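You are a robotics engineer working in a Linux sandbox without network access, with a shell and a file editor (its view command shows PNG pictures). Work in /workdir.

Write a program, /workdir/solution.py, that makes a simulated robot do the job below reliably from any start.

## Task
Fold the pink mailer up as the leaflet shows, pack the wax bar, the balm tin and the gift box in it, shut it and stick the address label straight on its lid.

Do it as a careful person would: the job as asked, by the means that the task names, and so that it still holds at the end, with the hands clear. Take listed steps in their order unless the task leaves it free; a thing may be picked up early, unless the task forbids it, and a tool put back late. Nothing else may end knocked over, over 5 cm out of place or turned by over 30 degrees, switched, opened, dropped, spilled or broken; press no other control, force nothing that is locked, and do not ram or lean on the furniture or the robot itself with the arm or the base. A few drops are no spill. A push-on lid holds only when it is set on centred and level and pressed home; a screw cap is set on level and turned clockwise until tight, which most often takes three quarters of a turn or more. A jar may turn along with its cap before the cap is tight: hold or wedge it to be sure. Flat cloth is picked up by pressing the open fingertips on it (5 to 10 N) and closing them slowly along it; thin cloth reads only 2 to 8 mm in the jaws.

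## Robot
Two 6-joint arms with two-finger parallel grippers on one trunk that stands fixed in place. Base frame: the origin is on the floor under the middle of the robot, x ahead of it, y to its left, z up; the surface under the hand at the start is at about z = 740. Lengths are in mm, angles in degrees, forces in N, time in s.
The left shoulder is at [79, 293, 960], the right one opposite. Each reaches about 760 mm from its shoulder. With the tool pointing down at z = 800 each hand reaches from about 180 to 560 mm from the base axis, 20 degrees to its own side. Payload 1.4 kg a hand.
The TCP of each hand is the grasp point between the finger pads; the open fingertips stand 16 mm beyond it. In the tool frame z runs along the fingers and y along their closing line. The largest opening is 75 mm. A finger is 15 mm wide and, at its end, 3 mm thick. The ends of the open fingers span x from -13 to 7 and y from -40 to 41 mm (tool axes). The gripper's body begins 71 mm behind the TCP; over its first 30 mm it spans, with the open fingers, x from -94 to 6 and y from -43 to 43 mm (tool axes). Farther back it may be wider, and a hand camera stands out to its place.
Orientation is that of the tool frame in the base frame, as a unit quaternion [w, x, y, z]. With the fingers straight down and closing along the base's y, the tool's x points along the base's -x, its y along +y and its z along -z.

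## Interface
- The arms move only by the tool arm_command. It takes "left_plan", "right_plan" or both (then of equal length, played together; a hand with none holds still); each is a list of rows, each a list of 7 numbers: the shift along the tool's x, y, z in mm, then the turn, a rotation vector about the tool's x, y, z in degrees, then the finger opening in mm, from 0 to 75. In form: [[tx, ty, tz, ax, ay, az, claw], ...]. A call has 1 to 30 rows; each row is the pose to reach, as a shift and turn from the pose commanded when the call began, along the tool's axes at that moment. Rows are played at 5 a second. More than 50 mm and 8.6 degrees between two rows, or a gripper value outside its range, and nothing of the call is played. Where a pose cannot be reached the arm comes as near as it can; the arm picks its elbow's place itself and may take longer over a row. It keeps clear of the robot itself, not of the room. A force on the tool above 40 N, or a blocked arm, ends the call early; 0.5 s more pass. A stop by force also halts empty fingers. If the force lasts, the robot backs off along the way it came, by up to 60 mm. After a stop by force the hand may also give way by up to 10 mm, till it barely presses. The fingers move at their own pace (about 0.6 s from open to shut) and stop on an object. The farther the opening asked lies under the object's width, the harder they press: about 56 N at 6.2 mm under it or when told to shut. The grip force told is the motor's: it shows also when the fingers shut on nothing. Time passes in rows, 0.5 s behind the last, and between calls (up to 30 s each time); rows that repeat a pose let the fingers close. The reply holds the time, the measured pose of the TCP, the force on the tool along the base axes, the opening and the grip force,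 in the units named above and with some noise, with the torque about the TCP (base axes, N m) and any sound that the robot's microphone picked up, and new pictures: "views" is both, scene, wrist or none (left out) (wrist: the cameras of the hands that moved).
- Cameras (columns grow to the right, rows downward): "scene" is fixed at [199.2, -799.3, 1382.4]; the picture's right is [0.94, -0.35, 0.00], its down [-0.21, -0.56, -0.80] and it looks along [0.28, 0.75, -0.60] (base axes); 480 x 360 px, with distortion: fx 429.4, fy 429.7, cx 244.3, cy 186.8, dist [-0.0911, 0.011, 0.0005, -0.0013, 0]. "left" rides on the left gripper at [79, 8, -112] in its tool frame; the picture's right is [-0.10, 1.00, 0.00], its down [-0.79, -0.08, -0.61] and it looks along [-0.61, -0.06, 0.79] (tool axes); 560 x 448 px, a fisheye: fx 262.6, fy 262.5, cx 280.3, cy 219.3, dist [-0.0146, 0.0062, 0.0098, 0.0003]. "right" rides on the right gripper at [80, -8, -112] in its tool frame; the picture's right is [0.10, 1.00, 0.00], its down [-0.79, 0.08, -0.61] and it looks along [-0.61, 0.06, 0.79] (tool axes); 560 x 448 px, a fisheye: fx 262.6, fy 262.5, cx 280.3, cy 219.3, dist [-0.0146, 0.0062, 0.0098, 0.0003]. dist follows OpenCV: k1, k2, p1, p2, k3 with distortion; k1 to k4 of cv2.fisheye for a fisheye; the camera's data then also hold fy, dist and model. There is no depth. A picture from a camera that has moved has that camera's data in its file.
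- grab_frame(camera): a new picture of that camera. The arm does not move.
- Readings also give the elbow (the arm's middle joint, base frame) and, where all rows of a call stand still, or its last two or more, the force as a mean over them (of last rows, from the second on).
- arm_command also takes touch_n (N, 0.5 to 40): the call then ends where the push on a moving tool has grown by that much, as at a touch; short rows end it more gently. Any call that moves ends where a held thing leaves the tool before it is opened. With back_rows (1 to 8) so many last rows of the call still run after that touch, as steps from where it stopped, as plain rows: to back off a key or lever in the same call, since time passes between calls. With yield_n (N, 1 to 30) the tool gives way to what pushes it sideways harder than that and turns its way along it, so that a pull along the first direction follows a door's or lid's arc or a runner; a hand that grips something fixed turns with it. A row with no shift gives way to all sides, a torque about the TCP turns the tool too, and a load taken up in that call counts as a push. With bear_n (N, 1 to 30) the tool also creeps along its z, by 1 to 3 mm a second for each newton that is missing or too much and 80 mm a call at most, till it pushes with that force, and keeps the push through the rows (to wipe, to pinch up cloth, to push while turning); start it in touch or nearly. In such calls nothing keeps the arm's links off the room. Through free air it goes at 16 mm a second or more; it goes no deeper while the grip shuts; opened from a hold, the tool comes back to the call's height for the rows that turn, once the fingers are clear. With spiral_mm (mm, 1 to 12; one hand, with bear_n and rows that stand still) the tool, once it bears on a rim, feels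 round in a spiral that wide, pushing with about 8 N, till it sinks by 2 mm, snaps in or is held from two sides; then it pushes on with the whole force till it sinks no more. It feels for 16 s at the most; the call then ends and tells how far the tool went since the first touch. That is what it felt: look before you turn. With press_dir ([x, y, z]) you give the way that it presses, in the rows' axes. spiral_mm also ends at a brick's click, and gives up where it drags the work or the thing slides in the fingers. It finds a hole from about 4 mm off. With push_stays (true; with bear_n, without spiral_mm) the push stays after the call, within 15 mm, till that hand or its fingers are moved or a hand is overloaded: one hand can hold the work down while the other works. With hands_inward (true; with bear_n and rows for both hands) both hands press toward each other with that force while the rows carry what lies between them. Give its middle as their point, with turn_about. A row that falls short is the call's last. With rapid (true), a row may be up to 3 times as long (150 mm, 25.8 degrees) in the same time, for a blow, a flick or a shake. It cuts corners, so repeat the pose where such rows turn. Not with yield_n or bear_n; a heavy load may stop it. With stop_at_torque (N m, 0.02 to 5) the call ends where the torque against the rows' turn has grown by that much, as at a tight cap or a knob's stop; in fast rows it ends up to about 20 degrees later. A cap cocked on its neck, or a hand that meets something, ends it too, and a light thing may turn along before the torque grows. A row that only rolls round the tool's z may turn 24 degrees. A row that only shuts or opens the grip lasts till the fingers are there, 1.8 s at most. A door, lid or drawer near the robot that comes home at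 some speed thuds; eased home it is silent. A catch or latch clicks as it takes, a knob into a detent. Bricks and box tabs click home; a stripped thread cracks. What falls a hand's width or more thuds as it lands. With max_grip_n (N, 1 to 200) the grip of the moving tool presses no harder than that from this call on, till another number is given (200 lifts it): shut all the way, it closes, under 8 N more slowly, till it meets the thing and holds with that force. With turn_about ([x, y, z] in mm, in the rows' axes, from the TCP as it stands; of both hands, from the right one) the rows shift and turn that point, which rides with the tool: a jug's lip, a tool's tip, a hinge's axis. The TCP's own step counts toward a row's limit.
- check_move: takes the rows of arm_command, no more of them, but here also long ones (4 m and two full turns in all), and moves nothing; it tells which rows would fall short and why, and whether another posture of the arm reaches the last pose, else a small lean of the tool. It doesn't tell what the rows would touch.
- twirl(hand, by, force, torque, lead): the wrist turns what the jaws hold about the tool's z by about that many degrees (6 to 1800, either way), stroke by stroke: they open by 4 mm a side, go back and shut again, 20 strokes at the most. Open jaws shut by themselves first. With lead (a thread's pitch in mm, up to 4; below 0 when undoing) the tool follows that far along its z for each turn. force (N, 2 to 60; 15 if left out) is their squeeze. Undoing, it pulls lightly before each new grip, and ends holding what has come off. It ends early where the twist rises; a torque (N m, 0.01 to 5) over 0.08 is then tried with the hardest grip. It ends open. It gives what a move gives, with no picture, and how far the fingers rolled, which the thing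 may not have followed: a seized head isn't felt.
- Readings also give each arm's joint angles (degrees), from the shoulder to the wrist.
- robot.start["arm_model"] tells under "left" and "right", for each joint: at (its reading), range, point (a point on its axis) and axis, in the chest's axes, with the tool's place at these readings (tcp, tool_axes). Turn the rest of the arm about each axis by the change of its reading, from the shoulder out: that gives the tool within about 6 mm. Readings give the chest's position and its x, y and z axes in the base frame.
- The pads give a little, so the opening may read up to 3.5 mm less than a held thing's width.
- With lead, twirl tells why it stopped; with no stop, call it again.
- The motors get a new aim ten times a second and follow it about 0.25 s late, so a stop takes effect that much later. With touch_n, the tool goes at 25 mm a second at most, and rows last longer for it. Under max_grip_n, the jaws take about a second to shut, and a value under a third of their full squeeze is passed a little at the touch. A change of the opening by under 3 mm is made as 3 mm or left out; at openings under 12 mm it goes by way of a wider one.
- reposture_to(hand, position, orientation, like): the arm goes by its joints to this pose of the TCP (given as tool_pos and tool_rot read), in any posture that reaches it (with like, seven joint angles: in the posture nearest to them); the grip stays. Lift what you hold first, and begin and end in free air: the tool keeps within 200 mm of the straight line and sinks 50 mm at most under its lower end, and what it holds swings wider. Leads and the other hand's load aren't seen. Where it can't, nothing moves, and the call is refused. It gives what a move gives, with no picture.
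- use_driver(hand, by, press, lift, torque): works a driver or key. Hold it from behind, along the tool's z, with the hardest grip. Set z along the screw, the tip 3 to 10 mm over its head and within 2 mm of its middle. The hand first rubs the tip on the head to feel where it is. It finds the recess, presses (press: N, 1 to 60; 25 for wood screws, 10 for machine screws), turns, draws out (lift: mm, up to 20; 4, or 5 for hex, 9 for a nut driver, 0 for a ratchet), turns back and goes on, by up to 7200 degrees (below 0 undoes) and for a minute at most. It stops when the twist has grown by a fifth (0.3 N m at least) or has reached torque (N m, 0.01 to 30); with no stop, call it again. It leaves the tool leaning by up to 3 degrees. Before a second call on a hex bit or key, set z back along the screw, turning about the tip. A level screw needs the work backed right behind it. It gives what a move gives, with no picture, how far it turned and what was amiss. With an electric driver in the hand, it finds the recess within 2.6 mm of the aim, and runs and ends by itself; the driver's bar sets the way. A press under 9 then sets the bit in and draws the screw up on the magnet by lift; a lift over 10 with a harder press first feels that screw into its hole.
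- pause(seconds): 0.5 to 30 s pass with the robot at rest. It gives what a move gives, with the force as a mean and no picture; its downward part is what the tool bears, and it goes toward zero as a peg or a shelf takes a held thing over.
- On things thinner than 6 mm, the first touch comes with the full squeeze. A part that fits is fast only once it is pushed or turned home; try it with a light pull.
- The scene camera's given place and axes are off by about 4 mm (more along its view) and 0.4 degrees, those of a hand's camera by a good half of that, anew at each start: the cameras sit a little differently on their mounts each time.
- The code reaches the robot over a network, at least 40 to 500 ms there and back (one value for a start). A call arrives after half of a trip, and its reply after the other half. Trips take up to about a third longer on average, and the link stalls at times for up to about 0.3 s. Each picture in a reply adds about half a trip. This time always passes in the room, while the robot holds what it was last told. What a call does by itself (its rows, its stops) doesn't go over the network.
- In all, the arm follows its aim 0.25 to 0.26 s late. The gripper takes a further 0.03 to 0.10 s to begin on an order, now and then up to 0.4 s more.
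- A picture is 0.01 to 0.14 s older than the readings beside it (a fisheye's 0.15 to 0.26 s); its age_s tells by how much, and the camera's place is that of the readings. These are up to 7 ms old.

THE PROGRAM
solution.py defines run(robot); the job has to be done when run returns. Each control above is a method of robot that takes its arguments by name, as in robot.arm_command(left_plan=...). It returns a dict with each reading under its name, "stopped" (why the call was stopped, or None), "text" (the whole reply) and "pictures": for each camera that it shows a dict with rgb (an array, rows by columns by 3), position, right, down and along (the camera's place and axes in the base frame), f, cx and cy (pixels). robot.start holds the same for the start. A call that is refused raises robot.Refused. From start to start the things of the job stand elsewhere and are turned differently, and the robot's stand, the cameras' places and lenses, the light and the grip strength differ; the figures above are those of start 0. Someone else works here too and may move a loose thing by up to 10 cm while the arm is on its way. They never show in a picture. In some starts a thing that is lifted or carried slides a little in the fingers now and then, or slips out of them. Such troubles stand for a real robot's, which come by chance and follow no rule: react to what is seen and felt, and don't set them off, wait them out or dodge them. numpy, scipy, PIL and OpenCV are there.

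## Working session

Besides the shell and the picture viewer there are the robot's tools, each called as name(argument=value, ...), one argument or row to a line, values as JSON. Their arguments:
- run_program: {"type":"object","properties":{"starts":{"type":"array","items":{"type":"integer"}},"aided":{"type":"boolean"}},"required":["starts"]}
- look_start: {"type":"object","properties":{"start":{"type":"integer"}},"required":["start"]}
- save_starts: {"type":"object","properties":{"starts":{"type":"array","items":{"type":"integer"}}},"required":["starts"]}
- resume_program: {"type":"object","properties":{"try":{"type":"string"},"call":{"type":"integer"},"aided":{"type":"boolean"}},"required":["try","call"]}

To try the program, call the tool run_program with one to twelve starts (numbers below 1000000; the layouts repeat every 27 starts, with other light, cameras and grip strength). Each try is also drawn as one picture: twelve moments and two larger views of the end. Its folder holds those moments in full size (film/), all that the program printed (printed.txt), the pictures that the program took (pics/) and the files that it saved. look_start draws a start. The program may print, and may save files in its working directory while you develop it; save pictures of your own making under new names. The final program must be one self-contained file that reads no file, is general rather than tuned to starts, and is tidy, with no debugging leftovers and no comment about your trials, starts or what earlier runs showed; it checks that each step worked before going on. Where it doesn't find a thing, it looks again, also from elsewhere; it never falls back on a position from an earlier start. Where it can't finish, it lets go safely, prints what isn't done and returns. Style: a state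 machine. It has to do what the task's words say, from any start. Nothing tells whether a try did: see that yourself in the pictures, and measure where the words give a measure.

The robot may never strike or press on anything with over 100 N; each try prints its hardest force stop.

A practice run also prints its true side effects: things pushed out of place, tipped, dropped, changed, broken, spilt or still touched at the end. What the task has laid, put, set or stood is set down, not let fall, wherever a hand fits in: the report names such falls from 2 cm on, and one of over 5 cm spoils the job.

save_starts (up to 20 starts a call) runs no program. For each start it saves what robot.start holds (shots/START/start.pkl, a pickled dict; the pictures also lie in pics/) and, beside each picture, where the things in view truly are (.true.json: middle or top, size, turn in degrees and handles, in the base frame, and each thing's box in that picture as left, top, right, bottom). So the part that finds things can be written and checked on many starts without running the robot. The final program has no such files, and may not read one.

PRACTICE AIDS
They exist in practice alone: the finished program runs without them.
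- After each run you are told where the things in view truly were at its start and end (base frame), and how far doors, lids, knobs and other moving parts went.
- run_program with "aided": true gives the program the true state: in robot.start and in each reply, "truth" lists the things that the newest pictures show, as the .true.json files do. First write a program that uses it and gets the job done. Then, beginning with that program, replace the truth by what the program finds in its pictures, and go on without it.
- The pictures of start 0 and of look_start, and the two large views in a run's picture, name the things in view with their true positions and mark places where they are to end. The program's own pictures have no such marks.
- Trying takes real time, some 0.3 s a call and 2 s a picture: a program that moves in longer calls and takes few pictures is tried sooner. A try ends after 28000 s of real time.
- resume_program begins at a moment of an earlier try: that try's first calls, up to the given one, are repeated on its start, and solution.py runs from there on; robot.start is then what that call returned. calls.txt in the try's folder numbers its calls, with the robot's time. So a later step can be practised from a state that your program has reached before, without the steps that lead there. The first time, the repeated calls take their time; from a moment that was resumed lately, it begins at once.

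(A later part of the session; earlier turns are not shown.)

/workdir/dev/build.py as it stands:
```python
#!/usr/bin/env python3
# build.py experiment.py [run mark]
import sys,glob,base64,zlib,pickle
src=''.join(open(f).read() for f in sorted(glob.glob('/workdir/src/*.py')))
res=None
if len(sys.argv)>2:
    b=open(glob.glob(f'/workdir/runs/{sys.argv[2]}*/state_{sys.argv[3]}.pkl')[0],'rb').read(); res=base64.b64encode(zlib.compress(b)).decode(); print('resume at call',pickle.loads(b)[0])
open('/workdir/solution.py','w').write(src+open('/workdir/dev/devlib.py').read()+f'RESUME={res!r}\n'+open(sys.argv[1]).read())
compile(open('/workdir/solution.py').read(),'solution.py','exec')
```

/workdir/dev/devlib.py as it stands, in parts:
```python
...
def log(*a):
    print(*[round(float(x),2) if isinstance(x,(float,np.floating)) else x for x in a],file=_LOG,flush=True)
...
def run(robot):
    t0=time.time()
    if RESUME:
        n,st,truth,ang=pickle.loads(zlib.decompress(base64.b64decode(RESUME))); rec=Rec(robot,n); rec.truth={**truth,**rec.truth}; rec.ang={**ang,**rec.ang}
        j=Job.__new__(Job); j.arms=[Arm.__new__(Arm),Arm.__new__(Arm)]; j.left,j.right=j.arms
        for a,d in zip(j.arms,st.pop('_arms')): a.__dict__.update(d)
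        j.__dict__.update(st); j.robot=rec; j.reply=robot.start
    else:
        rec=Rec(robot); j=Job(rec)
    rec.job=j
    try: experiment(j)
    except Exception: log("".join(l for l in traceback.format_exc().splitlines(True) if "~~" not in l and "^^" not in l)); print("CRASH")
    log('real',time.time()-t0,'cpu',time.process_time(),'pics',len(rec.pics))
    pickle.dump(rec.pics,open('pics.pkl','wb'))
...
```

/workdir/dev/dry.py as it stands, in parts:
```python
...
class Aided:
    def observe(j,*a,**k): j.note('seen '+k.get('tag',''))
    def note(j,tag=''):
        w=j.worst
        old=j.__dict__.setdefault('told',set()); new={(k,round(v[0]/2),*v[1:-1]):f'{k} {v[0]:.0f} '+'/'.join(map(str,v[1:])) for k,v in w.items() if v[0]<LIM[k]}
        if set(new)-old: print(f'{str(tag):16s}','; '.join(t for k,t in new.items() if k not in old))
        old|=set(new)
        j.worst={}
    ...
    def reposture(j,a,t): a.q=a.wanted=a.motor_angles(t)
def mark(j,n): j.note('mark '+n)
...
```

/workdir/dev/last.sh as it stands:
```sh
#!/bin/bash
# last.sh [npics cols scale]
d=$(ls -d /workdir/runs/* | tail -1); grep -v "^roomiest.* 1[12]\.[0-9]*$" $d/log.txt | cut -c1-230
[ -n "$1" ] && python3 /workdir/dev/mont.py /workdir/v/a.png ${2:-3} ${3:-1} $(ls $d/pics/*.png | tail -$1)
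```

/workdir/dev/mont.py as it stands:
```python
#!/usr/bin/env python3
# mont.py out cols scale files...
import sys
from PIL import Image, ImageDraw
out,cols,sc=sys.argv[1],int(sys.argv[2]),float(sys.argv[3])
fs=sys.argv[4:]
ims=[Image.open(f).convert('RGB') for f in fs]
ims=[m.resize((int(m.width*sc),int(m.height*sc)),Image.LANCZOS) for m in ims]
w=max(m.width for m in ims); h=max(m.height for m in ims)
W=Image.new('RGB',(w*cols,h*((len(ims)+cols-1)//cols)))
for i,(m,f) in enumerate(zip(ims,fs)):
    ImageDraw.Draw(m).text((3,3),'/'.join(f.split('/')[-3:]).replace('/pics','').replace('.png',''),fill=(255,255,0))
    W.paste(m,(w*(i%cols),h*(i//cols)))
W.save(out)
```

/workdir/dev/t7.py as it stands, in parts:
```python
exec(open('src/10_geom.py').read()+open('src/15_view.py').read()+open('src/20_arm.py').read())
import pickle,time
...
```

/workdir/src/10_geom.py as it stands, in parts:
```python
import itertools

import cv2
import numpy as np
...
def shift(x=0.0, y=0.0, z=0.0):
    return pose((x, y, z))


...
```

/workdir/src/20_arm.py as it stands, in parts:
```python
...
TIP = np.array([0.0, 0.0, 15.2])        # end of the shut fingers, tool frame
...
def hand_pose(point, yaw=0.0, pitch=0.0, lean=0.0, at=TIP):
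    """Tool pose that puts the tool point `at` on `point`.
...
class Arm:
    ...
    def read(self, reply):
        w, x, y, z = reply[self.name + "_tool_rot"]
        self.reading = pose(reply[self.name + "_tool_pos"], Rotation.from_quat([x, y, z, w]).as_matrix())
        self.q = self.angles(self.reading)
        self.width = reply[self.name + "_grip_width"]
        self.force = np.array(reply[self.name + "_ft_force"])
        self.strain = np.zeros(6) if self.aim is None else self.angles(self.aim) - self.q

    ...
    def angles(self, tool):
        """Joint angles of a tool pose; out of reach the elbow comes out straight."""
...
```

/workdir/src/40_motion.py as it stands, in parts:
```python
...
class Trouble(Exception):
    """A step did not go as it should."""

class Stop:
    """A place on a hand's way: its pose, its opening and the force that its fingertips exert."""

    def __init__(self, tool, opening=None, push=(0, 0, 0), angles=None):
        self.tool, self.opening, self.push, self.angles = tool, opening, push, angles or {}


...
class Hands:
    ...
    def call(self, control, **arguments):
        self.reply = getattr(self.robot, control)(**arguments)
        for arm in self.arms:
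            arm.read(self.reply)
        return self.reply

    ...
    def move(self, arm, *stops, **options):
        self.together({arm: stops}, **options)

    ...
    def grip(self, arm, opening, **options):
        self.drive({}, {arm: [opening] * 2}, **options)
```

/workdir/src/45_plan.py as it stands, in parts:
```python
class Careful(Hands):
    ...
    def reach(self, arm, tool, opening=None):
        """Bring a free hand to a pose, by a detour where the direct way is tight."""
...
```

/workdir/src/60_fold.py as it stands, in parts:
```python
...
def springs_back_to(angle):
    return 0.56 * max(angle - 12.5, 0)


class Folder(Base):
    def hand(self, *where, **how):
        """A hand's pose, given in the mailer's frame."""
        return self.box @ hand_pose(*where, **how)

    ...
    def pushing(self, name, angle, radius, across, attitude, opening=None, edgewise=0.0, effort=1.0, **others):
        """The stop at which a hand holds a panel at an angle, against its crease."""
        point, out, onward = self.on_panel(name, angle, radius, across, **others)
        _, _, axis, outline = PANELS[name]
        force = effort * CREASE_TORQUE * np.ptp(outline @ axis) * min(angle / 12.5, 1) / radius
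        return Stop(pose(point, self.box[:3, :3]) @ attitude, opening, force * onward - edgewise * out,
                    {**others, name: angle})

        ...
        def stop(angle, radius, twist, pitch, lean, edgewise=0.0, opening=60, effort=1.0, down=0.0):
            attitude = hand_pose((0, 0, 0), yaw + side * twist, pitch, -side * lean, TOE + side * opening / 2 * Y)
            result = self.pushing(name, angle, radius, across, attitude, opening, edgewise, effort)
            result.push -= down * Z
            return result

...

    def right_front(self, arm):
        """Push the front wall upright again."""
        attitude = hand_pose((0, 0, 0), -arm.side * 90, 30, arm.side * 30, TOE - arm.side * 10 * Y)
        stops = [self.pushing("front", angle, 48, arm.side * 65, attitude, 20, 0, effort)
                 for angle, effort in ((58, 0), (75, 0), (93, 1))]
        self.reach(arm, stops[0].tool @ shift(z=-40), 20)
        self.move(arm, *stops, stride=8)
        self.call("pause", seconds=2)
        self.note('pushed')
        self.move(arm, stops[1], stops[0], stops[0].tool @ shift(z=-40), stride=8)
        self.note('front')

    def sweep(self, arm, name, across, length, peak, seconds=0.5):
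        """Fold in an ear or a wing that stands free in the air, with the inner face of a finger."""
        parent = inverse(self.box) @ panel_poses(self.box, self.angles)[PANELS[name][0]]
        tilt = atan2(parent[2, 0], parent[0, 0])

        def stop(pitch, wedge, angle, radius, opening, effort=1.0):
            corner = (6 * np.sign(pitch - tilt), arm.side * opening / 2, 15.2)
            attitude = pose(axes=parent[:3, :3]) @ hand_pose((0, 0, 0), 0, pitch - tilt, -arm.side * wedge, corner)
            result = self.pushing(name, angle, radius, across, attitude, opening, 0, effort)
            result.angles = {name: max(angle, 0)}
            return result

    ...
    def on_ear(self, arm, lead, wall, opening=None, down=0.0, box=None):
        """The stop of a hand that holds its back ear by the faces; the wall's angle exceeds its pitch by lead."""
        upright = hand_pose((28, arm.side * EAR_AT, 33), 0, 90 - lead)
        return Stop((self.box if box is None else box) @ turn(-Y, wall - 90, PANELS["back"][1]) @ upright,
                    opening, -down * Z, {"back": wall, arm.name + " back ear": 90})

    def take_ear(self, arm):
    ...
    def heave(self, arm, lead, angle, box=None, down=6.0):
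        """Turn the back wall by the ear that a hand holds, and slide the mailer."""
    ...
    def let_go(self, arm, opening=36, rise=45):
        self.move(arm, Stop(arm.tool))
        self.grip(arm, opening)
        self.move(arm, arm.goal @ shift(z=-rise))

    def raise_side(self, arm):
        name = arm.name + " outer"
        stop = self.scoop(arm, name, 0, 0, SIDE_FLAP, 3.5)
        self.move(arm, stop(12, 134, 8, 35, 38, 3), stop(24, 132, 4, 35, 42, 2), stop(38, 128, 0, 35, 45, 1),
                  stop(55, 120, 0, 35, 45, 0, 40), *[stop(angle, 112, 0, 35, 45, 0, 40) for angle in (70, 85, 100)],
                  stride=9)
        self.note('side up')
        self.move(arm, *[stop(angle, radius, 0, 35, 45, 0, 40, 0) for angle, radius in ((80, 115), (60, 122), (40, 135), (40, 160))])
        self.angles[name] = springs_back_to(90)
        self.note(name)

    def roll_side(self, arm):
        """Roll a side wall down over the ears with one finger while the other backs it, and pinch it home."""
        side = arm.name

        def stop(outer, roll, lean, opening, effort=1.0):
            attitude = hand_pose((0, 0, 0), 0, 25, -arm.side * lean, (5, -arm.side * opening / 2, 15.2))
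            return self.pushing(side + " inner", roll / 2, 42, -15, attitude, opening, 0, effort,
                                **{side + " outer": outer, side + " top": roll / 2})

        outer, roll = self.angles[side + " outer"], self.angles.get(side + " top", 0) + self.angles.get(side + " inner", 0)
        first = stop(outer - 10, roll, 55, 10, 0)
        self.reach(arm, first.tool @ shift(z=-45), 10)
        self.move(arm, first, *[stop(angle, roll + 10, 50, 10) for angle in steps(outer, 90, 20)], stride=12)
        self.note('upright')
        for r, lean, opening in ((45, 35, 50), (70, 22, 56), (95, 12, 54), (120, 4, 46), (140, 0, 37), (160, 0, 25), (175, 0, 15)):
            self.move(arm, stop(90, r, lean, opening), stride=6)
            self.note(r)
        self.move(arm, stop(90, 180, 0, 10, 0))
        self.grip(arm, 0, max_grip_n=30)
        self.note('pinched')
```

```bash
cd /workdir && dev/last.sh 4 4 0.7
```

```text
[134] pushed [375.0, -43.0, 741.0] -8.0 0 front=92 back=90 LFE=82 LBE=81 RFE=72 RBE=82 | l (-27,74,63) (18,4,11) F(-3,0,0) w21 r (31,-89,35) (2,1,2) F(0,-1,7) w2
[135] front [375.0, -44.0, 741.0] -8.0 0 front=66 | l (-90,90,73) (0,0,-1) F(2,-1,-1) w20
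[136] seen  [376.4 -39.7] -7.43 front=66 back=90 LFE=82 RFE=72 RBE=82
[141] edge  | l (-11,198,5) (-1,0,1) F(-1,5,2) w61
[142] under [373.0, -45.0, 741.0] -7.0 0 LO=2 RBE=84 | l (-6,199,22) (-5,-1,0) F(-1,4,0) w61
[143] side up [373.0, -45.0, 741.0] -6.0 0  | l (-7,55,126) (-2,-3,2) F(-2,1,0) w39
[144] left outer LT=25 LI=-1 | l (-6,201,113) (-1,0,-2) F(0,-1,-2) w39
  (derived left outer 4.86
[145] seen  [374.6 -41.5] -6.05 back=90 LT=25 LI=-1 RFE=72 RBE=84
== mark side 145 t 385.4
[147] upright [372.0, -45.0, 741.0] -6.0 0  | l (-19,71,102) (-9,-3,-4) F(-1,1,0) w10
[148] 45 LO=5 | l (-18,81,87) (-8,-3,-4) F(0,1,-1) w49
[149] 70  | l (-21,80,70) (-11,3,-10) F(-3,1,0) w56
[150] 95 LT=29 | l (-21,84,52) (-11,11,-13) F(-1,1,0) w56
[151] 120  | l (-22,92,39) (-12,19,-12) F(-1,1,0) w46
[152] 140  | l (-21,99,30) (-11,22,-10) F(-1,1,1) w38
[153] 160 LFE=77 | l (-20,108,23) (-10,25,-8) F(0,1,0) w26
[154] 175 LFE=66 | l (-17,112,22) (-7,23,-5) F(1,-2,0) w16
[156] pinched LFE=91 | l (-11,89,27) (-1,-1,0) F(0,0,-1) w2
[157] seen  [374.  -41.6] -5.78 back=90 LFE=91 LBE=81 LO=5 LT=29 RFE=72 RBE=84
== mark rolled 157 t 411.4
[159] seen  [374.  -41.6] -5.78 back=90 LFE=83 LBE=81 LO=5 LT=29 RFE=72 RBE=84
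real 143.53 cpu 2.17 pics 4
```

```bash
cd /workdir && ls runs/028_start13/film; tail -28 runs/028_start13/calls.txt | cut -c1-100 | head -16; python3 - <<'E'
import cv2,glob,numpy as np
fs=sorted(glob.glob('/workdir/runs/028_start13/film/*.png'))
ims=[cv2.imread(f) for f in fs]; print([i.shape for i in ims][:2])
h,w=ims[0].shape[:2]
c=[cv2.resize(i[int(h*.25):int(h*.7),int(w*.35):int(w*.68)],None,fx=2,fy=2,interpolation=cv2.INTER_CUBIC) for i in ims[:12]]
cv2.imwrite('/workdir/v/a.png',np.vstack([np.hstack(c[i:i+4]) for i in (0,4)]))
E
```

```text
00_298s.png
01_314s.png
02_314s.png
03_332s.png
04_332s.png
05_352s.png
06_352s.png
07_375s.png
08_375s.png
09_397s.png
10_397s.png
11_414s.png
132 346.1 s arm_command
133 349.1 s arm_command
134 352.0 s pause
135 355.3 s arm_command
136 355.6 s grab_frame
137 359.0 s arm_command
138 363.5 s arm_command
139 365.8 s arm_command
140 367.6 s arm_command
141 369.9 s arm_command
142 375.2 s arm_command
143 381.9 s arm_command
144 385.4 s arm_command
145 385.8 s grab_frame
146 389.2 s arm_command
147 394.9 s arm_command
[(400, 640, 3), (400, 640, 3)]
```

View /workdir/v/a.png

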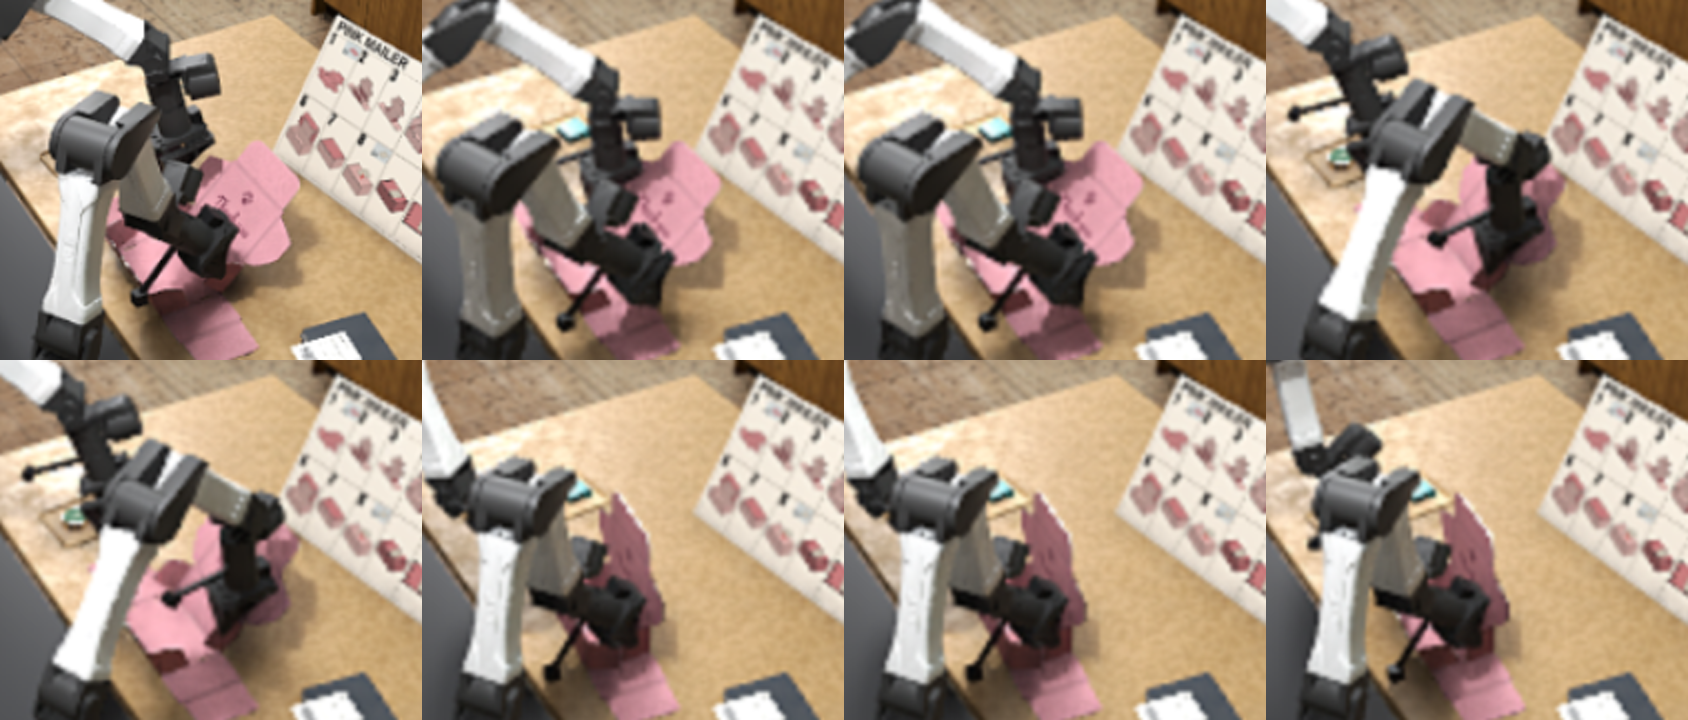

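```bash
cd /workdir && python3 - <<'E'
s=open('src/60_fold.py').read()
a=s.index('    def right_front'); b=s.index('    def sweep(self')
s=s[:a]+'''    def right_front(self, arm):
        """Push the front wall upright again."""
        attitude = hand_pose((0, 0, 0), -arm.side * 90, 25, arm.side * 40, TIP + arm.side * 2.5 * Y)
        stops = [self.pushing("front", angle, 48, arm.side * 50, attitude, 0, 0, effort)
                 for angle, effort in ((55, 0), (72, 0), (90, 0.4))]
        self.reach(arm, stops[0].tool @ shift(z=-40), 0)
        self.move(arm, *stops, stride=8)
        self.note('pushed')
        self.move(arm, stops[1], stops[0], stops[0].tool @ shift(z=-40), stride=5)
        self.note('front')

'''+s[b:]
a=s.index('        self.move(arm, stop(12, 134'); b=s.index('        self.angles[name] = springs_back_to(90)')
s=s[:a]+'''        self.move(arm, stop(11, 133, 8, 35, 42, 3), stop(19, 127, 4, 30, 55, 1.5), stop(28, 115, 0, 25, 65, 0, 50),
                  stop(40, 100, 0, 25, 65, 0, 50), stop(55, 96, 0, 25, 58, 0, 50), stride=8)
        self.note('half up')
        self.move(arm, *[stop(angle, 96, 0, 25, 50, 0, 60) for angle in (70, 85, 96)], stride=8)
        self.note('side up')
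        self.move(arm, *[stop(angle, radius, 0, 25, 60, 0, 60, 0) for angle, radius in ((80, 100), (60, 100), (38, 105), (35, 160))])
'''+s[b:]
open('src/60_fold.py','w').write(s)
E
cat > exp/e10.py <<'E'
class Job(Aided,Folder): pass
def experiment(j):
    L,R=j.arms
    if DRY:
        j.angles={'front':72,'back':46,**{f'{a} {b} ear':80 for a in('left','right') for b in('front','back')}}; j.reposture(L,j.hand((55,100,91),0,20)); j.reposture(R,j.on_ear(R,0,46).tool); R.opening=2
    j.right_front(L); j.observe(L)
    j.take_ear(L); j.let_go(R); j.observe(R); j.lead=j.take_ear(R); j.let_go(L); j.reach(L,j.hand((-20,200,110),-30,20),60)
    j.heave(R,j.lead,72,None,8); j.observe(L); mark(j,'back')
    j.raise_side(L); j.heave(R,j.lead,90,None,8); j.observe(L); mark(j,'side')
    j.roll_side(L); j.observe(L); mark(j,'rolled')
    j.grip(L,40); j.observe(L)
E
python3 dev/dry.py exp/e10.py 364 -45 0; python3 dev/build.py exp/e10.py 026 ears
```

```text
===== 364.0 -45.0 0.0
    (0, 0, 0) [(-7, 'knuckles', 'platform', 9), (6, 'tip 1', 'front', 7), (6, 'plate', 'platform', 8)]
    (0, 0, 80) [(-7, 'knuckles', 'platform', 13), (4, 'plate', 'platform', 12)]
    (0, 60, 0) [(-27, 'plate', 'platform', 14), (-7, 'knuckles', 'platform', 18), (-4, 'camera', 'platform', 9)]
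    (0, 60, 80) [(-27, 'plate', 'platform', 18), (-7, 'knuckles', 'platform', 22), (2, 'camera', 'platform', 12)]
    (60, 0, 0) [(-7, 'knuckles', 'platform', 14), (2, 'plate', 'platform', 13)]
    (60, 0, 80) [(-7, 'knuckles', 'platform', 20), (-1, 'plate', 'platform', 19)]
    (60, 60, 0) [(-9, 'plate', 'platform', 17), (-7, 'knuckles', 'platform', 18), (9, 'finger -1', 'platform', 15)]
    (60, 60, 80) [(-7, 'plate', 'platform', 25), (-7, 'knuckles', 'platform', 26), (9, 'finger -1', 'platform', 22)]
    (130, 0, 0) [(-7, 'knuckles', 'platform', 19), (4, 'plate', 'platform', 18)]
    (130, 0, 80) [(-7, 'knuckles', 'platform', 22), (1, 'plate', 'platform', 21)]
    (130, 60, 0) [(-7, 'knuckles', 'platform', 21), (-3, 'plate', 'platform', 20)]
    (130, 60, 80) [(-7, 'knuckles', 'platform', 28), (-3, 'plate', 'platform', 27)]
there is no room for the left hand
resume at call 111
```

```bash
cd /workdir && python3 - <<'E'
s=open('src/60_fold.py').read()
s=s.replace("self.reach(arm, stops[0].tool @ shift(z=-40), 0)","self.reach(arm, shift(z=35) @ stops[0].tool, 0)").replace("stops[0], stops[0].tool @ shift(z=-40), stride=5)","stops[0], shift(z=35) @ stops[0].tool, stride=6)")
open('src/60_fold.py','w').write(s)
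E
python3 dev/dry.py exp/e10.py 355 -42 -1.5; python3 dev/build.py exp/e10.py 026 ears
```

```text
===== 355.0 -42.0 -1.5
    reach (0, 0, 0) [(4, 'plate', 'platform', 8), (9, 'wrist motor', 'o wrist motor', 2), (9, 'tip -1', 'front', 7)]
pushed           room -4 plate/platform/l/0; card 6 camera/front/r/0; finger -0 tip -1/right back ear/r/swing
heaved           finger -2 tip -1/left back ear/l/0
under            room 5 finger 1/items/l/1; finger -2 tip 1/left inner/l/2
heaved           card 7 plate/right front ear/r/3
140              finger 2 tip 1/left front ear/l/0
160              finger -2 tip 1/left front ear/l/0
resume at call 111
```

```bash
cd /workdir && sed -i 's/-arm.side \* 90, 25, arm.side \* 40, TIP + arm.side/-arm.side * 90, 25, arm.side * 32, TIP + arm.side/; s/((55, 0), (72, 0), (90, 0.4))/((60, 0), (72, 0), (90, 0.4))/' src/60_fold.py && python3 dev/dry.py exp/e10.py 355 -42 -1.5 | head -3; python3 dev/build.py exp/e10.py 026 ears
```

```text
===== 355.0 -42.0 -1.5
pushed           card 6 camera/front/r/0; finger -0 tip -1/right back ear/r/swing
front            finger -0 tip -1/front/l/2
resume at call 111
```

resume_program(
  try="026_start13",
  call=111,
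  aided=true,
)

```text
start 13: the program ran to its end; ended at 409 s after 43 calls; force stops 0; side effects: order box right back ear is still touched; order box left side is still touched; order box left inner is still touched; picture: runs/029_start13/film.png
truly, at the start (base frame, mm): pink mailer middle [380.0, -39.0, 741.0], turned -100.0 degrees; wax bar middle [434.0, 320.0, 753.0], turned -90.0 degrees; pink mailer inside top [384.0, -39.0, 743.0], turned -100.0 degrees; balm tin middle [346.0, 315.0, 753.0], turned -79.0 degrees; gift box middle [522.0, 325.0, 753.0], turned -83.0 degrees; address label middle [439.0, -390.0, 815.0], turned -100.0 degrees; pink mailer left inner wall middle [415.0, 155.0, 741.0], turned to 0.0 degrees (shut 90.0, open 0.0); pink mailer left wall top middle [409.0, 121.0, 741.0], turned to 0.0 degrees (shut 90.0, open 0.0); pink mailer left front ear middle [315.0, 90.0, 741.0], turned to -0.0 degrees (shut 90.0, open 0.0); order tray middle [434.0, 320.0, 744.0], turned -87.0 degrees; pink mailer left outer wall middle [403.0, 85.0, 741.0], turned to -0.0 degrees (shut 90.0, open 0.0); label feeder middle [476.0, -396.0, 777.0], turned -100.0 degrees; pink mailer left back ear middle [487.0, 59.0, 741.0], turned to 0.0 degrees (shut 90.0, open 0.0); pink mailer right inner wall middle [345.0, -233.0, 741.0], turned to 0.0 degrees (shut 90.0, open 0.0); pink mailer front wall middle [293.0, -23.0, 741.0], turned to 0.0 degrees (shut 90.0, open 0.0); pink mailer right wall top middle [351.0, -198.0, 741.0], turned to 0.0 degrees (shut 90.0, open 0.0)
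truly, at the end (base frame, mm): pink mailer middle [343.0, -50.0, 741.0], turned -92.0 degrees; wax bar middle [434.0, 320.0, 753.0], turned -90.0 degrees; balm tin middle [346.0, 315.0, 753.0], turned -79.0 degrees; gift box middle [522.0, 325.0, 753.0], turned -83.0 degrees; address label middle [439.0, -390.0, 815.0], turned -100.0 degrees; pink mailer right back ear middle [371.0, -140.0, 773.0], turned to 90.7 degrees (shut 90.0, open 0.0); pink mailer left front ear middle [310.0, 41.0, 776.0], turned to 89.4 degrees (shut 90.0, open 0.0); pink mailer left inner wall middle [345.0, 33.0, 777.0], turned to 99.8 degrees (shut 90.0, open 0.0); pink mailer left outer wall middle [345.0, 44.0, 774.0], turned to 89.5 degrees (shut 90.0, open 0.0); pink mailer left wall top middle [345.0, 41.0, 808.0], turned to 72.9 degrees (shut 90.0, open 0.0); pink mailer left back ear middle [377.0, 39.0, 773.0], turned to 89.5 degrees (shut 90.0, open 0.0); pink mailer right front ear middle [303.0, -147.0, 775.0], turned to 71.5 degrees (shut 90.0, open 0.0); pink mailer right outer wall middle [339.0, -176.0, 742.0], turned to 0.3 degrees (shut 90.0, open 0.0); pink mailer right wall top middle [338.0, -212.0, 742.0], turned to -0.0 degrees (shut 90.0, open 0.0); pink mailer right lid wing middle [397.0, -158.0, 862.0], turned to 0.0 degrees (shut 90.0, open 0.0); pink mailer back wall middle [399.0, -52.0, 774.0], turned to 89.7 degrees (shut 90.0, open 0.0)
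truly, parts that move: pink mailer left inner wall turns from 90 (shut) to 0 (open) degrees: 0 at the start, 0 to 99.8 on the way, 99.8 at the end; pink mailer left wall top turns from 90 (shut) to 0 (open) degrees: 0 at the start, 0 to 81 on the way, 72.9 at the end; pink mailer left front ear turns from 90 (shut) to 0 (open) degrees: -0 at the start, -0 to 91.1 on the way, 89.4 at the end; pink mailer left outer wall turns from 90 (shut) to 0 (open) degrees: -0 at the start, -0 to 90.4 on the way, 89.5 at the end; pink mailer left back ear turns from 90 (shut) to 0 (open) degrees: 0 at the start, 0 to 90 on the way, 89.5 at the end; pink mailer right inner wall turns from 90 (shut) to 0 (open) degrees: 0 at the start, 0 to 0 on the way, -0 at the end; pink mailer front wall turns from 90 (shut) to 0 (open) degrees: 0 at the start, 0 to 92.4 on the way, 81.4 at the end; pink mailer right wall top turns from 90 (shut) to 0 (open) degrees: 0 at the start, 0 to 0 on the way, -0 at the end
CRASH
```

```bash
cd /workdir && dev/last.sh 4 4 0.7
```

```text
[113] pushed [354.0, -46.0, 741.0] -2.0 0 front=92 back=46 LFE=82 RFE=72 RBE=90 | l (-58,50,51) (2,0,2) F(-3,1,0) w0 r (62,-88,43) (-3,-2,-1) F(2,1,3) w2
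[114] front [353.0, -46.0, 741.0] -2.0 0 front=83 | l (-84,51,74) (0,1,-2) F(0,0,-1) w0
[115] seen  [355.1 -42.2] -1.46 front=83 back=46 LFE=82 RFE=72 RBE=90
[120] gripped [353.0, -45.0, 741.0] -1.0 0 LBE=89 | l (59,90,42) (1,0,-2) F(0,0,3) w2
[124] seen  [354.4 -41.7] -1.28 back=46 LFE=82 LBE=89 RFE=72 RBE=73
[129] gripped [353.0, -47.0, 741.0] -1.0 0  | l (61,88,42) (2,-2,-2) F(1,-1,2) w2 r (59,-91,40) (0,-1,-3) F(-1,-1,2) w2
[134] heaved [350.0, -47.0, 741.0] -3.0 0 back=71 | l (-20,200,109) (0,0,-1) F(2,-2,0) w60 r (37,-91,38) (-2,-1,-2) F(3,0,4) w2
[135] seen  [351.1 -43.9] -2.29 front=83 back=71 RFE=72 RBE=89
== mark back 135 t 356.6
[138] edge [349.0, -48.0, 741.0] -2.0 0  | l (-11,198,4) (-1,0,1) F(-1,4,1) w60
[139] under [347.0, -52.0, 741.0] -1.0 0 LO=3 LT=1 RBE=91 | l (-7,196,22) (-6,-4,0) F(0,3,0) w60 r (42,-91,37) (-2,-4,-3) F(2,0,5) w2
[140] half up [345.0, -53.0, 742.0] 0.0 0 LO=50 LT=6 LI=5 RBE=93 | l (-4,134,102) (1,-1,3) F(0,1,-2) w51
[141] side up [344.0, -54.0, 742.0] 1.0 0 LFE=90 LO=90 | l (-8,64,118) (-2,1,-1) F(-2,3,1) w59
[142] left outer [344.0, -54.0, 742.0] 0.0 0 LT=1 LI=1 | l (-6,208,115) (0,0,-1) F(0,0,-2) w59
[143] heaved [341.0, -53.0, 741.0] -1.0 0 front=81 back=89 | r (27,-92,32) (-1,-2,-1) F(-2,-1,10) w2
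  (derived left outer 40.55
[144] seen  [343.1 -49.4] -0.76 front=81 back=90 LT=1 LI=1 RFE=72 RBE=92
== mark side 144 t 385.4
    reach (0, 0, 0) [(0, 'camera', 'platform', 1)]
[146] upright LT=7 LI=6 | l (-12,89,114) (-2,-1,2) F(-2,2,2) w10
[147] 45 LT=30 LI=13 | l (-10,76,97) (1,-8,6) F(-1,1,2) w50
[148] 70 LT=53 | l (-10,71,82) (0,-6,3) F(-1,1,2) w56
[149] 95 LFE=88 LO=82 LT=79 LI=24 | l (-10,77,63) (0,3,-2) F(0,1,2) w53
[150] 120 LFE=91 LO=86 LT=66 LI=58 | l (-10,76,51) (0,3,0) F(-1,0,1) w48
[151] 140 LFE=89 LO=88 LT=80 LI=68 | l (-11,82,39) (0,5,-1) F(0,0,2) w36
[152] 160 [342.0, -52.0, 741.0] -1.0 0 LT=81 LI=87 | l (-10,90,31) (0,7,0) F(0,-2,2) w26
  ! 153 stopped in row 3 (left hand): the held thing left the tool; the commanded pose is now the measured one
Traceback (most recent call last):
  File "solution.py", line 1201, in run
    try: experiment(j)
  File "solution.py", line 1271, in experiment
    j.roll_side(L); j.observe(L); mark(j,'rolled')
  File "solution.py", line 1145, in roll_side
    self.move(arm, stop(90, r, lean, opening), stride=6)
  File "solution.py", line 792, in move
    self.together({arm: stops}, **options)
  File "solution.py", line 789, in together
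    self.play(runs, **options)
  File "solution.py", line 772, in play
    self.drive(*[{arm: rows[:, i, part] for i, arm in enumerate(runs)} for part in (slice(6), 6, slice(7, 10))],
  File "solution.py", line 767, in drive
    raise Trouble(f"the arm was stopped: {reply['stopped'] or 'out of reach'}")
<run_path>.Trouble: the arm was stopped: stopped in row 3 (left hand): the held thing left the tool; the commanded pose is now the measured one

real 177.59 cpu 3.49 pics 4
```

```bash
cd /workdir && python3 - <<'E'
s=open('dev/devlib.py').read()
s=s.replace("    log('real',time","    mark(j,'end'); log('real',time")
open('dev/devlib.py','w').write(s)
s=open('src/40_motion.py').read()
s=s.replace('''class Stop:''','''class Slipped(Trouble):
    """What the fingers pressed on has left them."""


class Stop:''',1)
s=s.replace('''                raise Trouble(f"the arm was stopped: {reply['stopped'] or 'out of reach'}")''','''                why = reply["stopped"] or "out of reach"
                raise (Slipped if "left the tool" in why else Trouble)(f"the arm was stopped: {why}")''')
open('src/40_motion.py','w').write(s)
s=open('src/10_geom.py').read()
s=s.replace("import itertools\n","import itertools\nfrom contextlib import suppress\n")
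open('src/10_geom.py','w').write(s)
s=open('src/60_fold.py').read()
a=s.index("        for r, lean, opening in ((45")
s=s[:a]+'''        with suppress(Slipped):
            self.move(arm, *[stop(90, *row) for row in ((45, 35, 50), (70, 22, 56), (95, 12, 54), (120, 4, 46), (140, 0, 37, 0.7),
                                                       (160, 0, 25, 0.4), (175, 0, 15, 0))], stride=6)
        self.note('rolled')
        self.grip(arm, 0, max_grip_n=30)
        log(self.reply['text'])
        self.note('pinched')
'''
open('src/60_fold.py','w').write(s)
E
cat > exp/e10.py <<'E'
class Job(Aided,Folder): pass
def experiment(j):
    L,R=j.arms
    j.roll_side(L); j.observe(L); mark(j,'rolled')
    j.grip(L,40); j.observe(L); j.grip(L,0); j.let_go(R); j.observe(R,L); j.call('pause',seconds=5); j.observe(R)
E
python3 dev/build.py exp/e10.py 029 side
```

```text
resume at call 144
```

resume_program(
  try="029_start13",
  call=144,
  aided=true,
)

```text
start 13: the program ran to its end; ended at 412 s after 12 calls; force stops 0; side effects: order box left inner is still touched; picture: runs/030_start13/film.png
truly, at the start (base frame, mm): pink mailer middle [380.0, -39.0, 741.0], turned -100.0 degrees; wax bar middle [434.0, 320.0, 753.0], turned -90.0 degrees; pink mailer inside top [384.0, -39.0, 743.0], turned -100.0 degrees; balm tin middle [346.0, 315.0, 753.0], turned -79.0 degrees; gift box middle [522.0, 325.0, 753.0], turned -83.0 degrees; address label middle [439.0, -390.0, 815.0], turned -100.0 degrees; pink mailer left inner wall middle [415.0, 155.0, 741.0], turned to 0.0 degrees (shut 90.0, open 0.0); pink mailer left wall top middle [409.0, 121.0, 741.0], turned to 0.0 degrees (shut 90.0, open 0.0); pink mailer left front ear middle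 [315.0, 90.0, 741.0], turned to -0.0 degrees (shut 90.0, open 0.0); order tray middle [434.0, 320.0, 744.0], turned -87.0 degrees; pink mailer left outer wall middle [403.0, 85.0, 741.0], turned to -0.0 degrees (shut 90.0, open 0.0); label feeder middle [476.0, -396.0, 777.0], turned -100.0 degrees; pink mailer left back ear middle [487.0, 59.0, 741.0], turned to 0.0 degrees (shut 90.0, open 0.0); pink mailer right inner wall middle [345.0, -233.0, 741.0], turned to 0.0 degrees (shut 90.0, open 0.0); pink mailer front wall middle [293.0, -23.0, 741.0], turned to 0.0 degrees (shut 90.0, open 0.0); pink mailer right wall top middle [351.0, -198.0, 741.0], turned to 0.0 degrees (shut 90.0, open 0.0)
truly, at the end (base frame, mm): pink mailer middle [341.0, -54.0, 741.0], turned -91.0 degrees; wax bar middle [434.0, 320.0, 753.0], turned -90.0 degrees; balm tin middle [346.0, 315.0, 753.0], turned -79.0 degrees; gift box middle [522.0, 325.0, 753.0], turned -83.0 degrees; address label middle [439.0, -390.0, 815.0], turned -100.0 degrees; pink mailer left wall top middle [342.0, 35.0, 806.0], turned to 91.4 degrees (shut 90.0, open 0.0); pink mailer right front ear middle [304.0, -151.0, 775.0], turned to 71.5 degrees (shut 90.0, open 0.0); pink mailer left inner wall middle [342.0, 2.0, 797.0], turned to 15.0 degrees (shut 90.0, open 0.0); pink mailer left outer wall middle [342.0, 39.0, 774.0], turned to 90.5 degrees (shut 90.0, open 0.0); pink mailer right back ear middle [376.0, -151.0, 775.0], turned to 73.1 degrees (shut 90.0, open 0.0); pink mailer left lid wing middle [411.0, 52.0, 861.0], turned to 0.0 degrees (shut 90.0, open 0.0); pink mailer left front ear middle [307.0, 35.0, 775.0], turned to 94.2 degrees (shut 90.0, open 0.0); pink mailer right outer wall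 middle [340.0, -180.0, 742.0], turned to 0.3 degrees (shut 90.0, open 0.0); pink mailer right lid wing middle [409.0, -160.0, 861.0], turned to 0.0 degrees (shut 90.0, open 0.0); pink mailer right wall top middle [340.0, -216.0, 742.0], turned to -0.0 degrees (shut 90.0, open 0.0); pink mailer front wall middle [282.0, -53.0, 774.0], turned to 84.6 degrees (shut 90.0, open 0.0)
truly, parts that move: pink mailer left inner wall turns from 90 (shut) to 0 (open) degrees: 0 at the start, 0 to 24.3 on the way, 15 at the end; pink mailer left wall top turns from 90 (shut) to 0 (open) degrees: 0 at the start, 0 to 91.4 on the way, 91.4 at the end; pink mailer left front ear turns from 90 (shut) to 0 (open) degrees: -0 at the start, -0 to 94.6 on the way, 94.2 at the end; pink mailer left outer wall turns from 90 (shut) to 0 (open) degrees: -0 at the start, -0 to 90.5 on the way, 90.5 at the end; pink mailer left back ear turns from 90 (shut) to 0 (open) degrees: 0 at the start, 0 to 90.9 on the way, 90.9 at the end; pink mailer right inner wall turns from 90 (shut) to 0 (open) degrees: 0 at the start, 0 to 0 on the way, -0 at the end; pink mailer front wall turns from 90 (shut) to 0 (open) degrees: 0 at the start, 0 to 92.4 on the way, 84.6 at the end; pink mailer right wall top turns from 90 (shut) to 0 (open) degrees: 0 at the start, 0 to 0 on the way, -0 at the end
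CRASH
```

```bash
cd /workdir && dev/last.sh 4 4 0.7
```

```text
    reach (0, 0, 0) [(0, 'camera', 'platform', 1)]
[146] upright [341.0, -53.0, 741.0] -1.0 0 LFE=90 LO=90 LT=7 LI=6 RFE=72 RBE=92 | l (-12,89,114) (-1,-1,2) F(-1,3,1) w10 r (32,-87,32) (-1,-1,-1) F(-2,0,10) w2
[147] rolled [341.0, -54.0, 741.0] -1.0 0 LBE=90 LT=65 LI=24 | l (23,77,74) (33,-11,46) F(-1,4,16) w16
clock: 400.1
left_tool_pos: [353.9, 25.5, 825.4]
left_tool_rot: [0.278, -0.038, 0.959, -0.034]
left_ft_force: [-1.0, 2.5, 12.5]
left_mean force: [-1.95, 3.14, 14.34]
left_moment: [0.14, -0.12, 0.0]
left_grip_width: 0.8
left_grip_force: 3.2
left_joint angles: [47.4, 22.6, 0.0, 117.1, 15.2, 111.4, 47.1]
left_elbow: [142.0, 211.1, 1204.1]
right_tool_pos: [353.7, -140.5, 781.1]
right_tool_rot: [0.418, -0.021, 0.907, -0.032]
right_ft_force: [-2.3, -1.6, 11.0]
right_mean force: [-2.06, -1.28, 10.92]
right_moment: [0.33, -0.06, -0.02]
right_grip_width: 2.1
right_grip_force: 50.7
right_joint angles: [40.8, 19.5, 0.0, 150.3, -30.1, 121.9, 26.1]
right_elbow: [141.9, -229.1, 1208.8]
left joints allow a turn about the tool's z of: [60.0, -70.0]
chest position: [-0.2, 0.0, 960.2]
chest axes: [[1.0, 0.0, 0.0004], [0.0, 1.0, -0.0001], [-0.0004, 0.0001, 1.0]]
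[148] pinched LT=75 LI=17 | l (24,82,72) (34,-7,45) F(-1,2,12) w1
[149] seen  [342.8 -50. ] -0.45 LFE=90 LBE=90 LO=90 LT=77 LI=16 RFE=72 RBE=92
== mark rolled 149 t 400.1
[151] seen  [343. -50.] -0.43 LFE=89 LBE=89 LO=86 LT=88 LI=12 RFE=72 RBE=92
  ! 155 right hand out of reach, approached as far as the arm can: row 6 (row 6: the arm would meet the robot's body; short by 4.0 mm and 0.0 degrees)
Traceback (most recent call last):
  File "solution.py", line 1208, in run
    try: experiment(j)
  File "solution.py", line 1273, in experiment
    j.grip(L,40); j.observe(L); j.grip(L,0); j.let_go(R); j.observe(R,L); j.call('pause',seconds=5); j.observe(R)
  File "solution.py", line 1122, in let_go
    self.move(arm, arm.goal @ shift(z=-rise))
  File "solution.py", line 798, in move
    self.together({arm: stops}, **options)
  File "solution.py", line 795, in together
    self.play(runs, **options)
  File "solution.py", line 778, in play
    self.drive(*[{arm: rows[:, i, part] for i, arm in enumerate(runs)} for part in (slice(6), 6, slice(7, 10))],
  File "solution.py", line 773, in drive
    raise (Slipped if "left the tool" in why else Trouble)(f"the arm was stopped: {why}")
<run_path>.Trouble: the arm was stopped: out of reach

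== mark end 156 t 411.6
real 46.73 cpu 1.73 pics 2
```

```bash
cd /workdir && python3 - <<'E'
s=open('src/60_fold.py').read()
s=s.replace("((45, 35, 50), (70, 22, 56), (95, 12, 54), (120, 4, 46), (140, 0, 37, 0.7),","((25, 45, 60), (45, 38, 70), (70, 32, 68), (95, 22, 58), (120, 10, 47), (140, 3, 37, 0.7),")
s=s.replace("        log(self.reply['text'])\n","")
open('src/60_fold.py','w').write(s)
E
cat > exp/e10.py <<'E'
class Job(Aided,Folder): pass
def experiment(j):
    L,R=j.arms
    j.roll_side(L); log({k:v for k,v in j.reply.items() if not k.startswith(('left','right','chest','truth','text'))}); j.observe(L); mark(j,'rolled')
    j.grip(L,40); j.observe(L); j.grip(L,0); j.let_go(R,36,10); j.move(R,shift(z=60)@R.goal); j.observe(R,L); j.call('pause',seconds=5); j.observe(R)
E
python3 dev/build.py exp/e10.py 029 side
```

```text
resume at call 144
```

resume_program(
  try="029_start13",
  call=144,
  aided=true,
)

```text
start 13: the program ran to its end; ended at 421 s after 16 calls; force stops 0; side effects: order box left side is still touched; order box left inner is still touched; picture: runs/031_start13/film.png
truly, at the start (base frame, mm): pink mailer middle [380.0, -39.0, 741.0], turned -100.0 degrees; wax bar middle [434.0, 320.0, 753.0], turned -90.0 degrees; pink mailer inside top [384.0, -39.0, 743.0], turned -100.0 degrees; balm tin middle [346.0, 315.0, 753.0], turned -79.0 degrees; gift box middle [522.0, 325.0, 753.0], turned -83.0 degrees; address label middle [439.0, -390.0, 815.0], turned -100.0 degrees; pink mailer left inner wall middle [415.0, 155.0, 741.0], turned to 0.0 degrees (shut 90.0, open 0.0); pink mailer left wall top middle [409.0, 121.0, 741.0], turned to 0.0 degrees (shut 90.0, open 0.0); pink mailer left front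 ear middle [315.0, 90.0, 741.0], turned to -0.0 degrees (shut 90.0, open 0.0); order tray middle [434.0, 320.0, 744.0], turned -87.0 degrees; pink mailer left outer wall middle [403.0, 85.0, 741.0], turned to -0.0 degrees (shut 90.0, open 0.0); label feeder middle [476.0, -396.0, 777.0], turned -100.0 degrees; pink mailer left back ear middle [487.0, 59.0, 741.0], turned to 0.0 degrees (shut 90.0, open 0.0); pink mailer right inner wall middle [345.0, -233.0, 741.0], turned to 0.0 degrees (shut 90.0, open 0.0); pink mailer front wall middle [293.0, -23.0, 741.0], turned to 0.0 degrees (shut 90.0, open 0.0); pink mailer right wall top middle [351.0, -198.0, 741.0], turned to 0.0 degrees (shut 90.0, open 0.0)
truly, at the end (base frame, mm): pink mailer middle [341.0, -53.0, 742.0], turned -91.0 degrees; wax bar middle [434.0, 320.0, 753.0], turned -90.0 degrees; pink mailer inside top [345.0, -54.0, 744.0], turned -91.0 degrees; balm tin middle [346.0, 315.0, 753.0], turned -79.0 degrees; gift box middle [522.0, 325.0, 753.0], turned -83.0 degrees; address label middle [439.0, -390.0, 815.0], turned -100.0 degrees; pink mailer left inner wall middle [343.0, 34.0, 778.0], turned to 120.4 degrees (shut 90.0, open 0.0); pink mailer left outer wall middle [343.0, 40.0, 774.0], turned to 90.4 degrees (shut 90.0, open 0.0); pink mailer left front ear middle [307.0, 37.0, 776.0], turned to 90.0 degrees (shut 90.0, open 0.0); pink mailer left wall top middle [343.0, 37.0, 808.0], turned to 59.2 degrees (shut 90.0, open 0.0); pink mailer right lid wing middle [397.0, -160.0, 863.0], turned to 0.0 degrees (shut 90.0, open 0.0); pink mailer right back ear middle [372.0, -151.0, 774.0], turned to 73.1 degrees (shut 90.0, open 0.0); pink mailer right front ear middle [302.0, -150.0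, 777.0], turned to 71.5 degrees (shut 90.0, open 0.0); pink mailer lid middle [399.0, -54.0, 862.0], turned to -0.4 degrees (shut 90.0, open 0.0); pink mailer front wall middle [280.0, -52.0, 774.0], turned to 81.6 degrees (shut 90.0, open 0.0); pink mailer left lid wing middle [401.0, 52.0, 862.0], turned to 0.0 degrees (shut 90.0, open 0.0)
truly, parts that move: pink mailer left inner wall turns from 90 (shut) to 0 (open) degrees: 0 at the start, 0 to 121.8 on the way, 120.4 at the end; pink mailer left wall top turns from 90 (shut) to 0 (open) degrees: 0 at the start, 0 to 59.4 on the way, 59.2 at the end; pink mailer left front ear turns from 90 (shut) to 0 (open) degrees: -0 at the start, -0 to 90 on the way, 90 at the end; pink mailer left outer wall turns from 90 (shut) to 0 (open) degrees: -0 at the start, -0 to 90.4 on the way, 90.4 at the end; pink mailer left back ear turns from 90 (shut) to 0 (open) degrees: 0 at the start, 0 to 89.9 on the way, 89.9 at the end; pink mailer right inner wall turns from 90 (shut) to 0 (open) degrees: 0 at the start, 0 to 0 on the way, -0 at the end; pink mailer front wall turns from 90 (shut) to 0 (open) degrees: 0 at the start, 0 to 81.6 on the way, 81.6 at the end; pink mailer right wall top turns from 90 (shut) to 0 (open) degrees: 0 at the start, 0 to 0 on the way, -0 at the end
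```

```bash
cd /workdir && dev/last.sh 5 3 0.9
```

```text
    reach (0, 0, 0) [(0, 'camera', 'platform', 1)]
[146] upright [341.0, -53.0, 741.0] -1.0 0 back=90 LFE=90 LO=90 LT=7 LI=6 RFE=72 RBE=92 | l (-13,89,112) (-3,-1,0) F(-1,2,2) w10 r (32,-87,32) (-1,-1,-1) F(-1,-1,9) w2
[147] rolled LBE=90 LT=58 LI=112 | l (-9,87,31) (1,-2,4) F(0,-2,1) w16
[148] pinched LT=59 LI=120 | l (-9,90,31) (1,1,4) F(0,-2,2) w8
{'stopped': None, 'clock': 400.9, 'pictures': {}}
[149] seen  [343.1 -49.5] -0.64 back=90 LFE=90 LBE=90 LO=90 LT=59 LI=120 RFE=72 RBE=92
== mark rolled 149 t 400.9
[151] seen  [343.1 -49.5] -0.63 back=90 LFE=89 LBE=89 LO=88 LT=49 LI=102 RFE=72 RBE=92
[158] seen  [343.1 -49.6] -0.73 front=82 LFE=90 LBE=90 LO=90 LT=59 LI=120 RFE=72 RBE=73
[160] seen  [343.  -49.5] -0.88 front=82 LFE=90 LBE=90 LO=90 LT=59 LI=120 RFE=72 RBE=73
== mark end 160 t 420.0
real 71.0 cpu 1.48 pics 5
```

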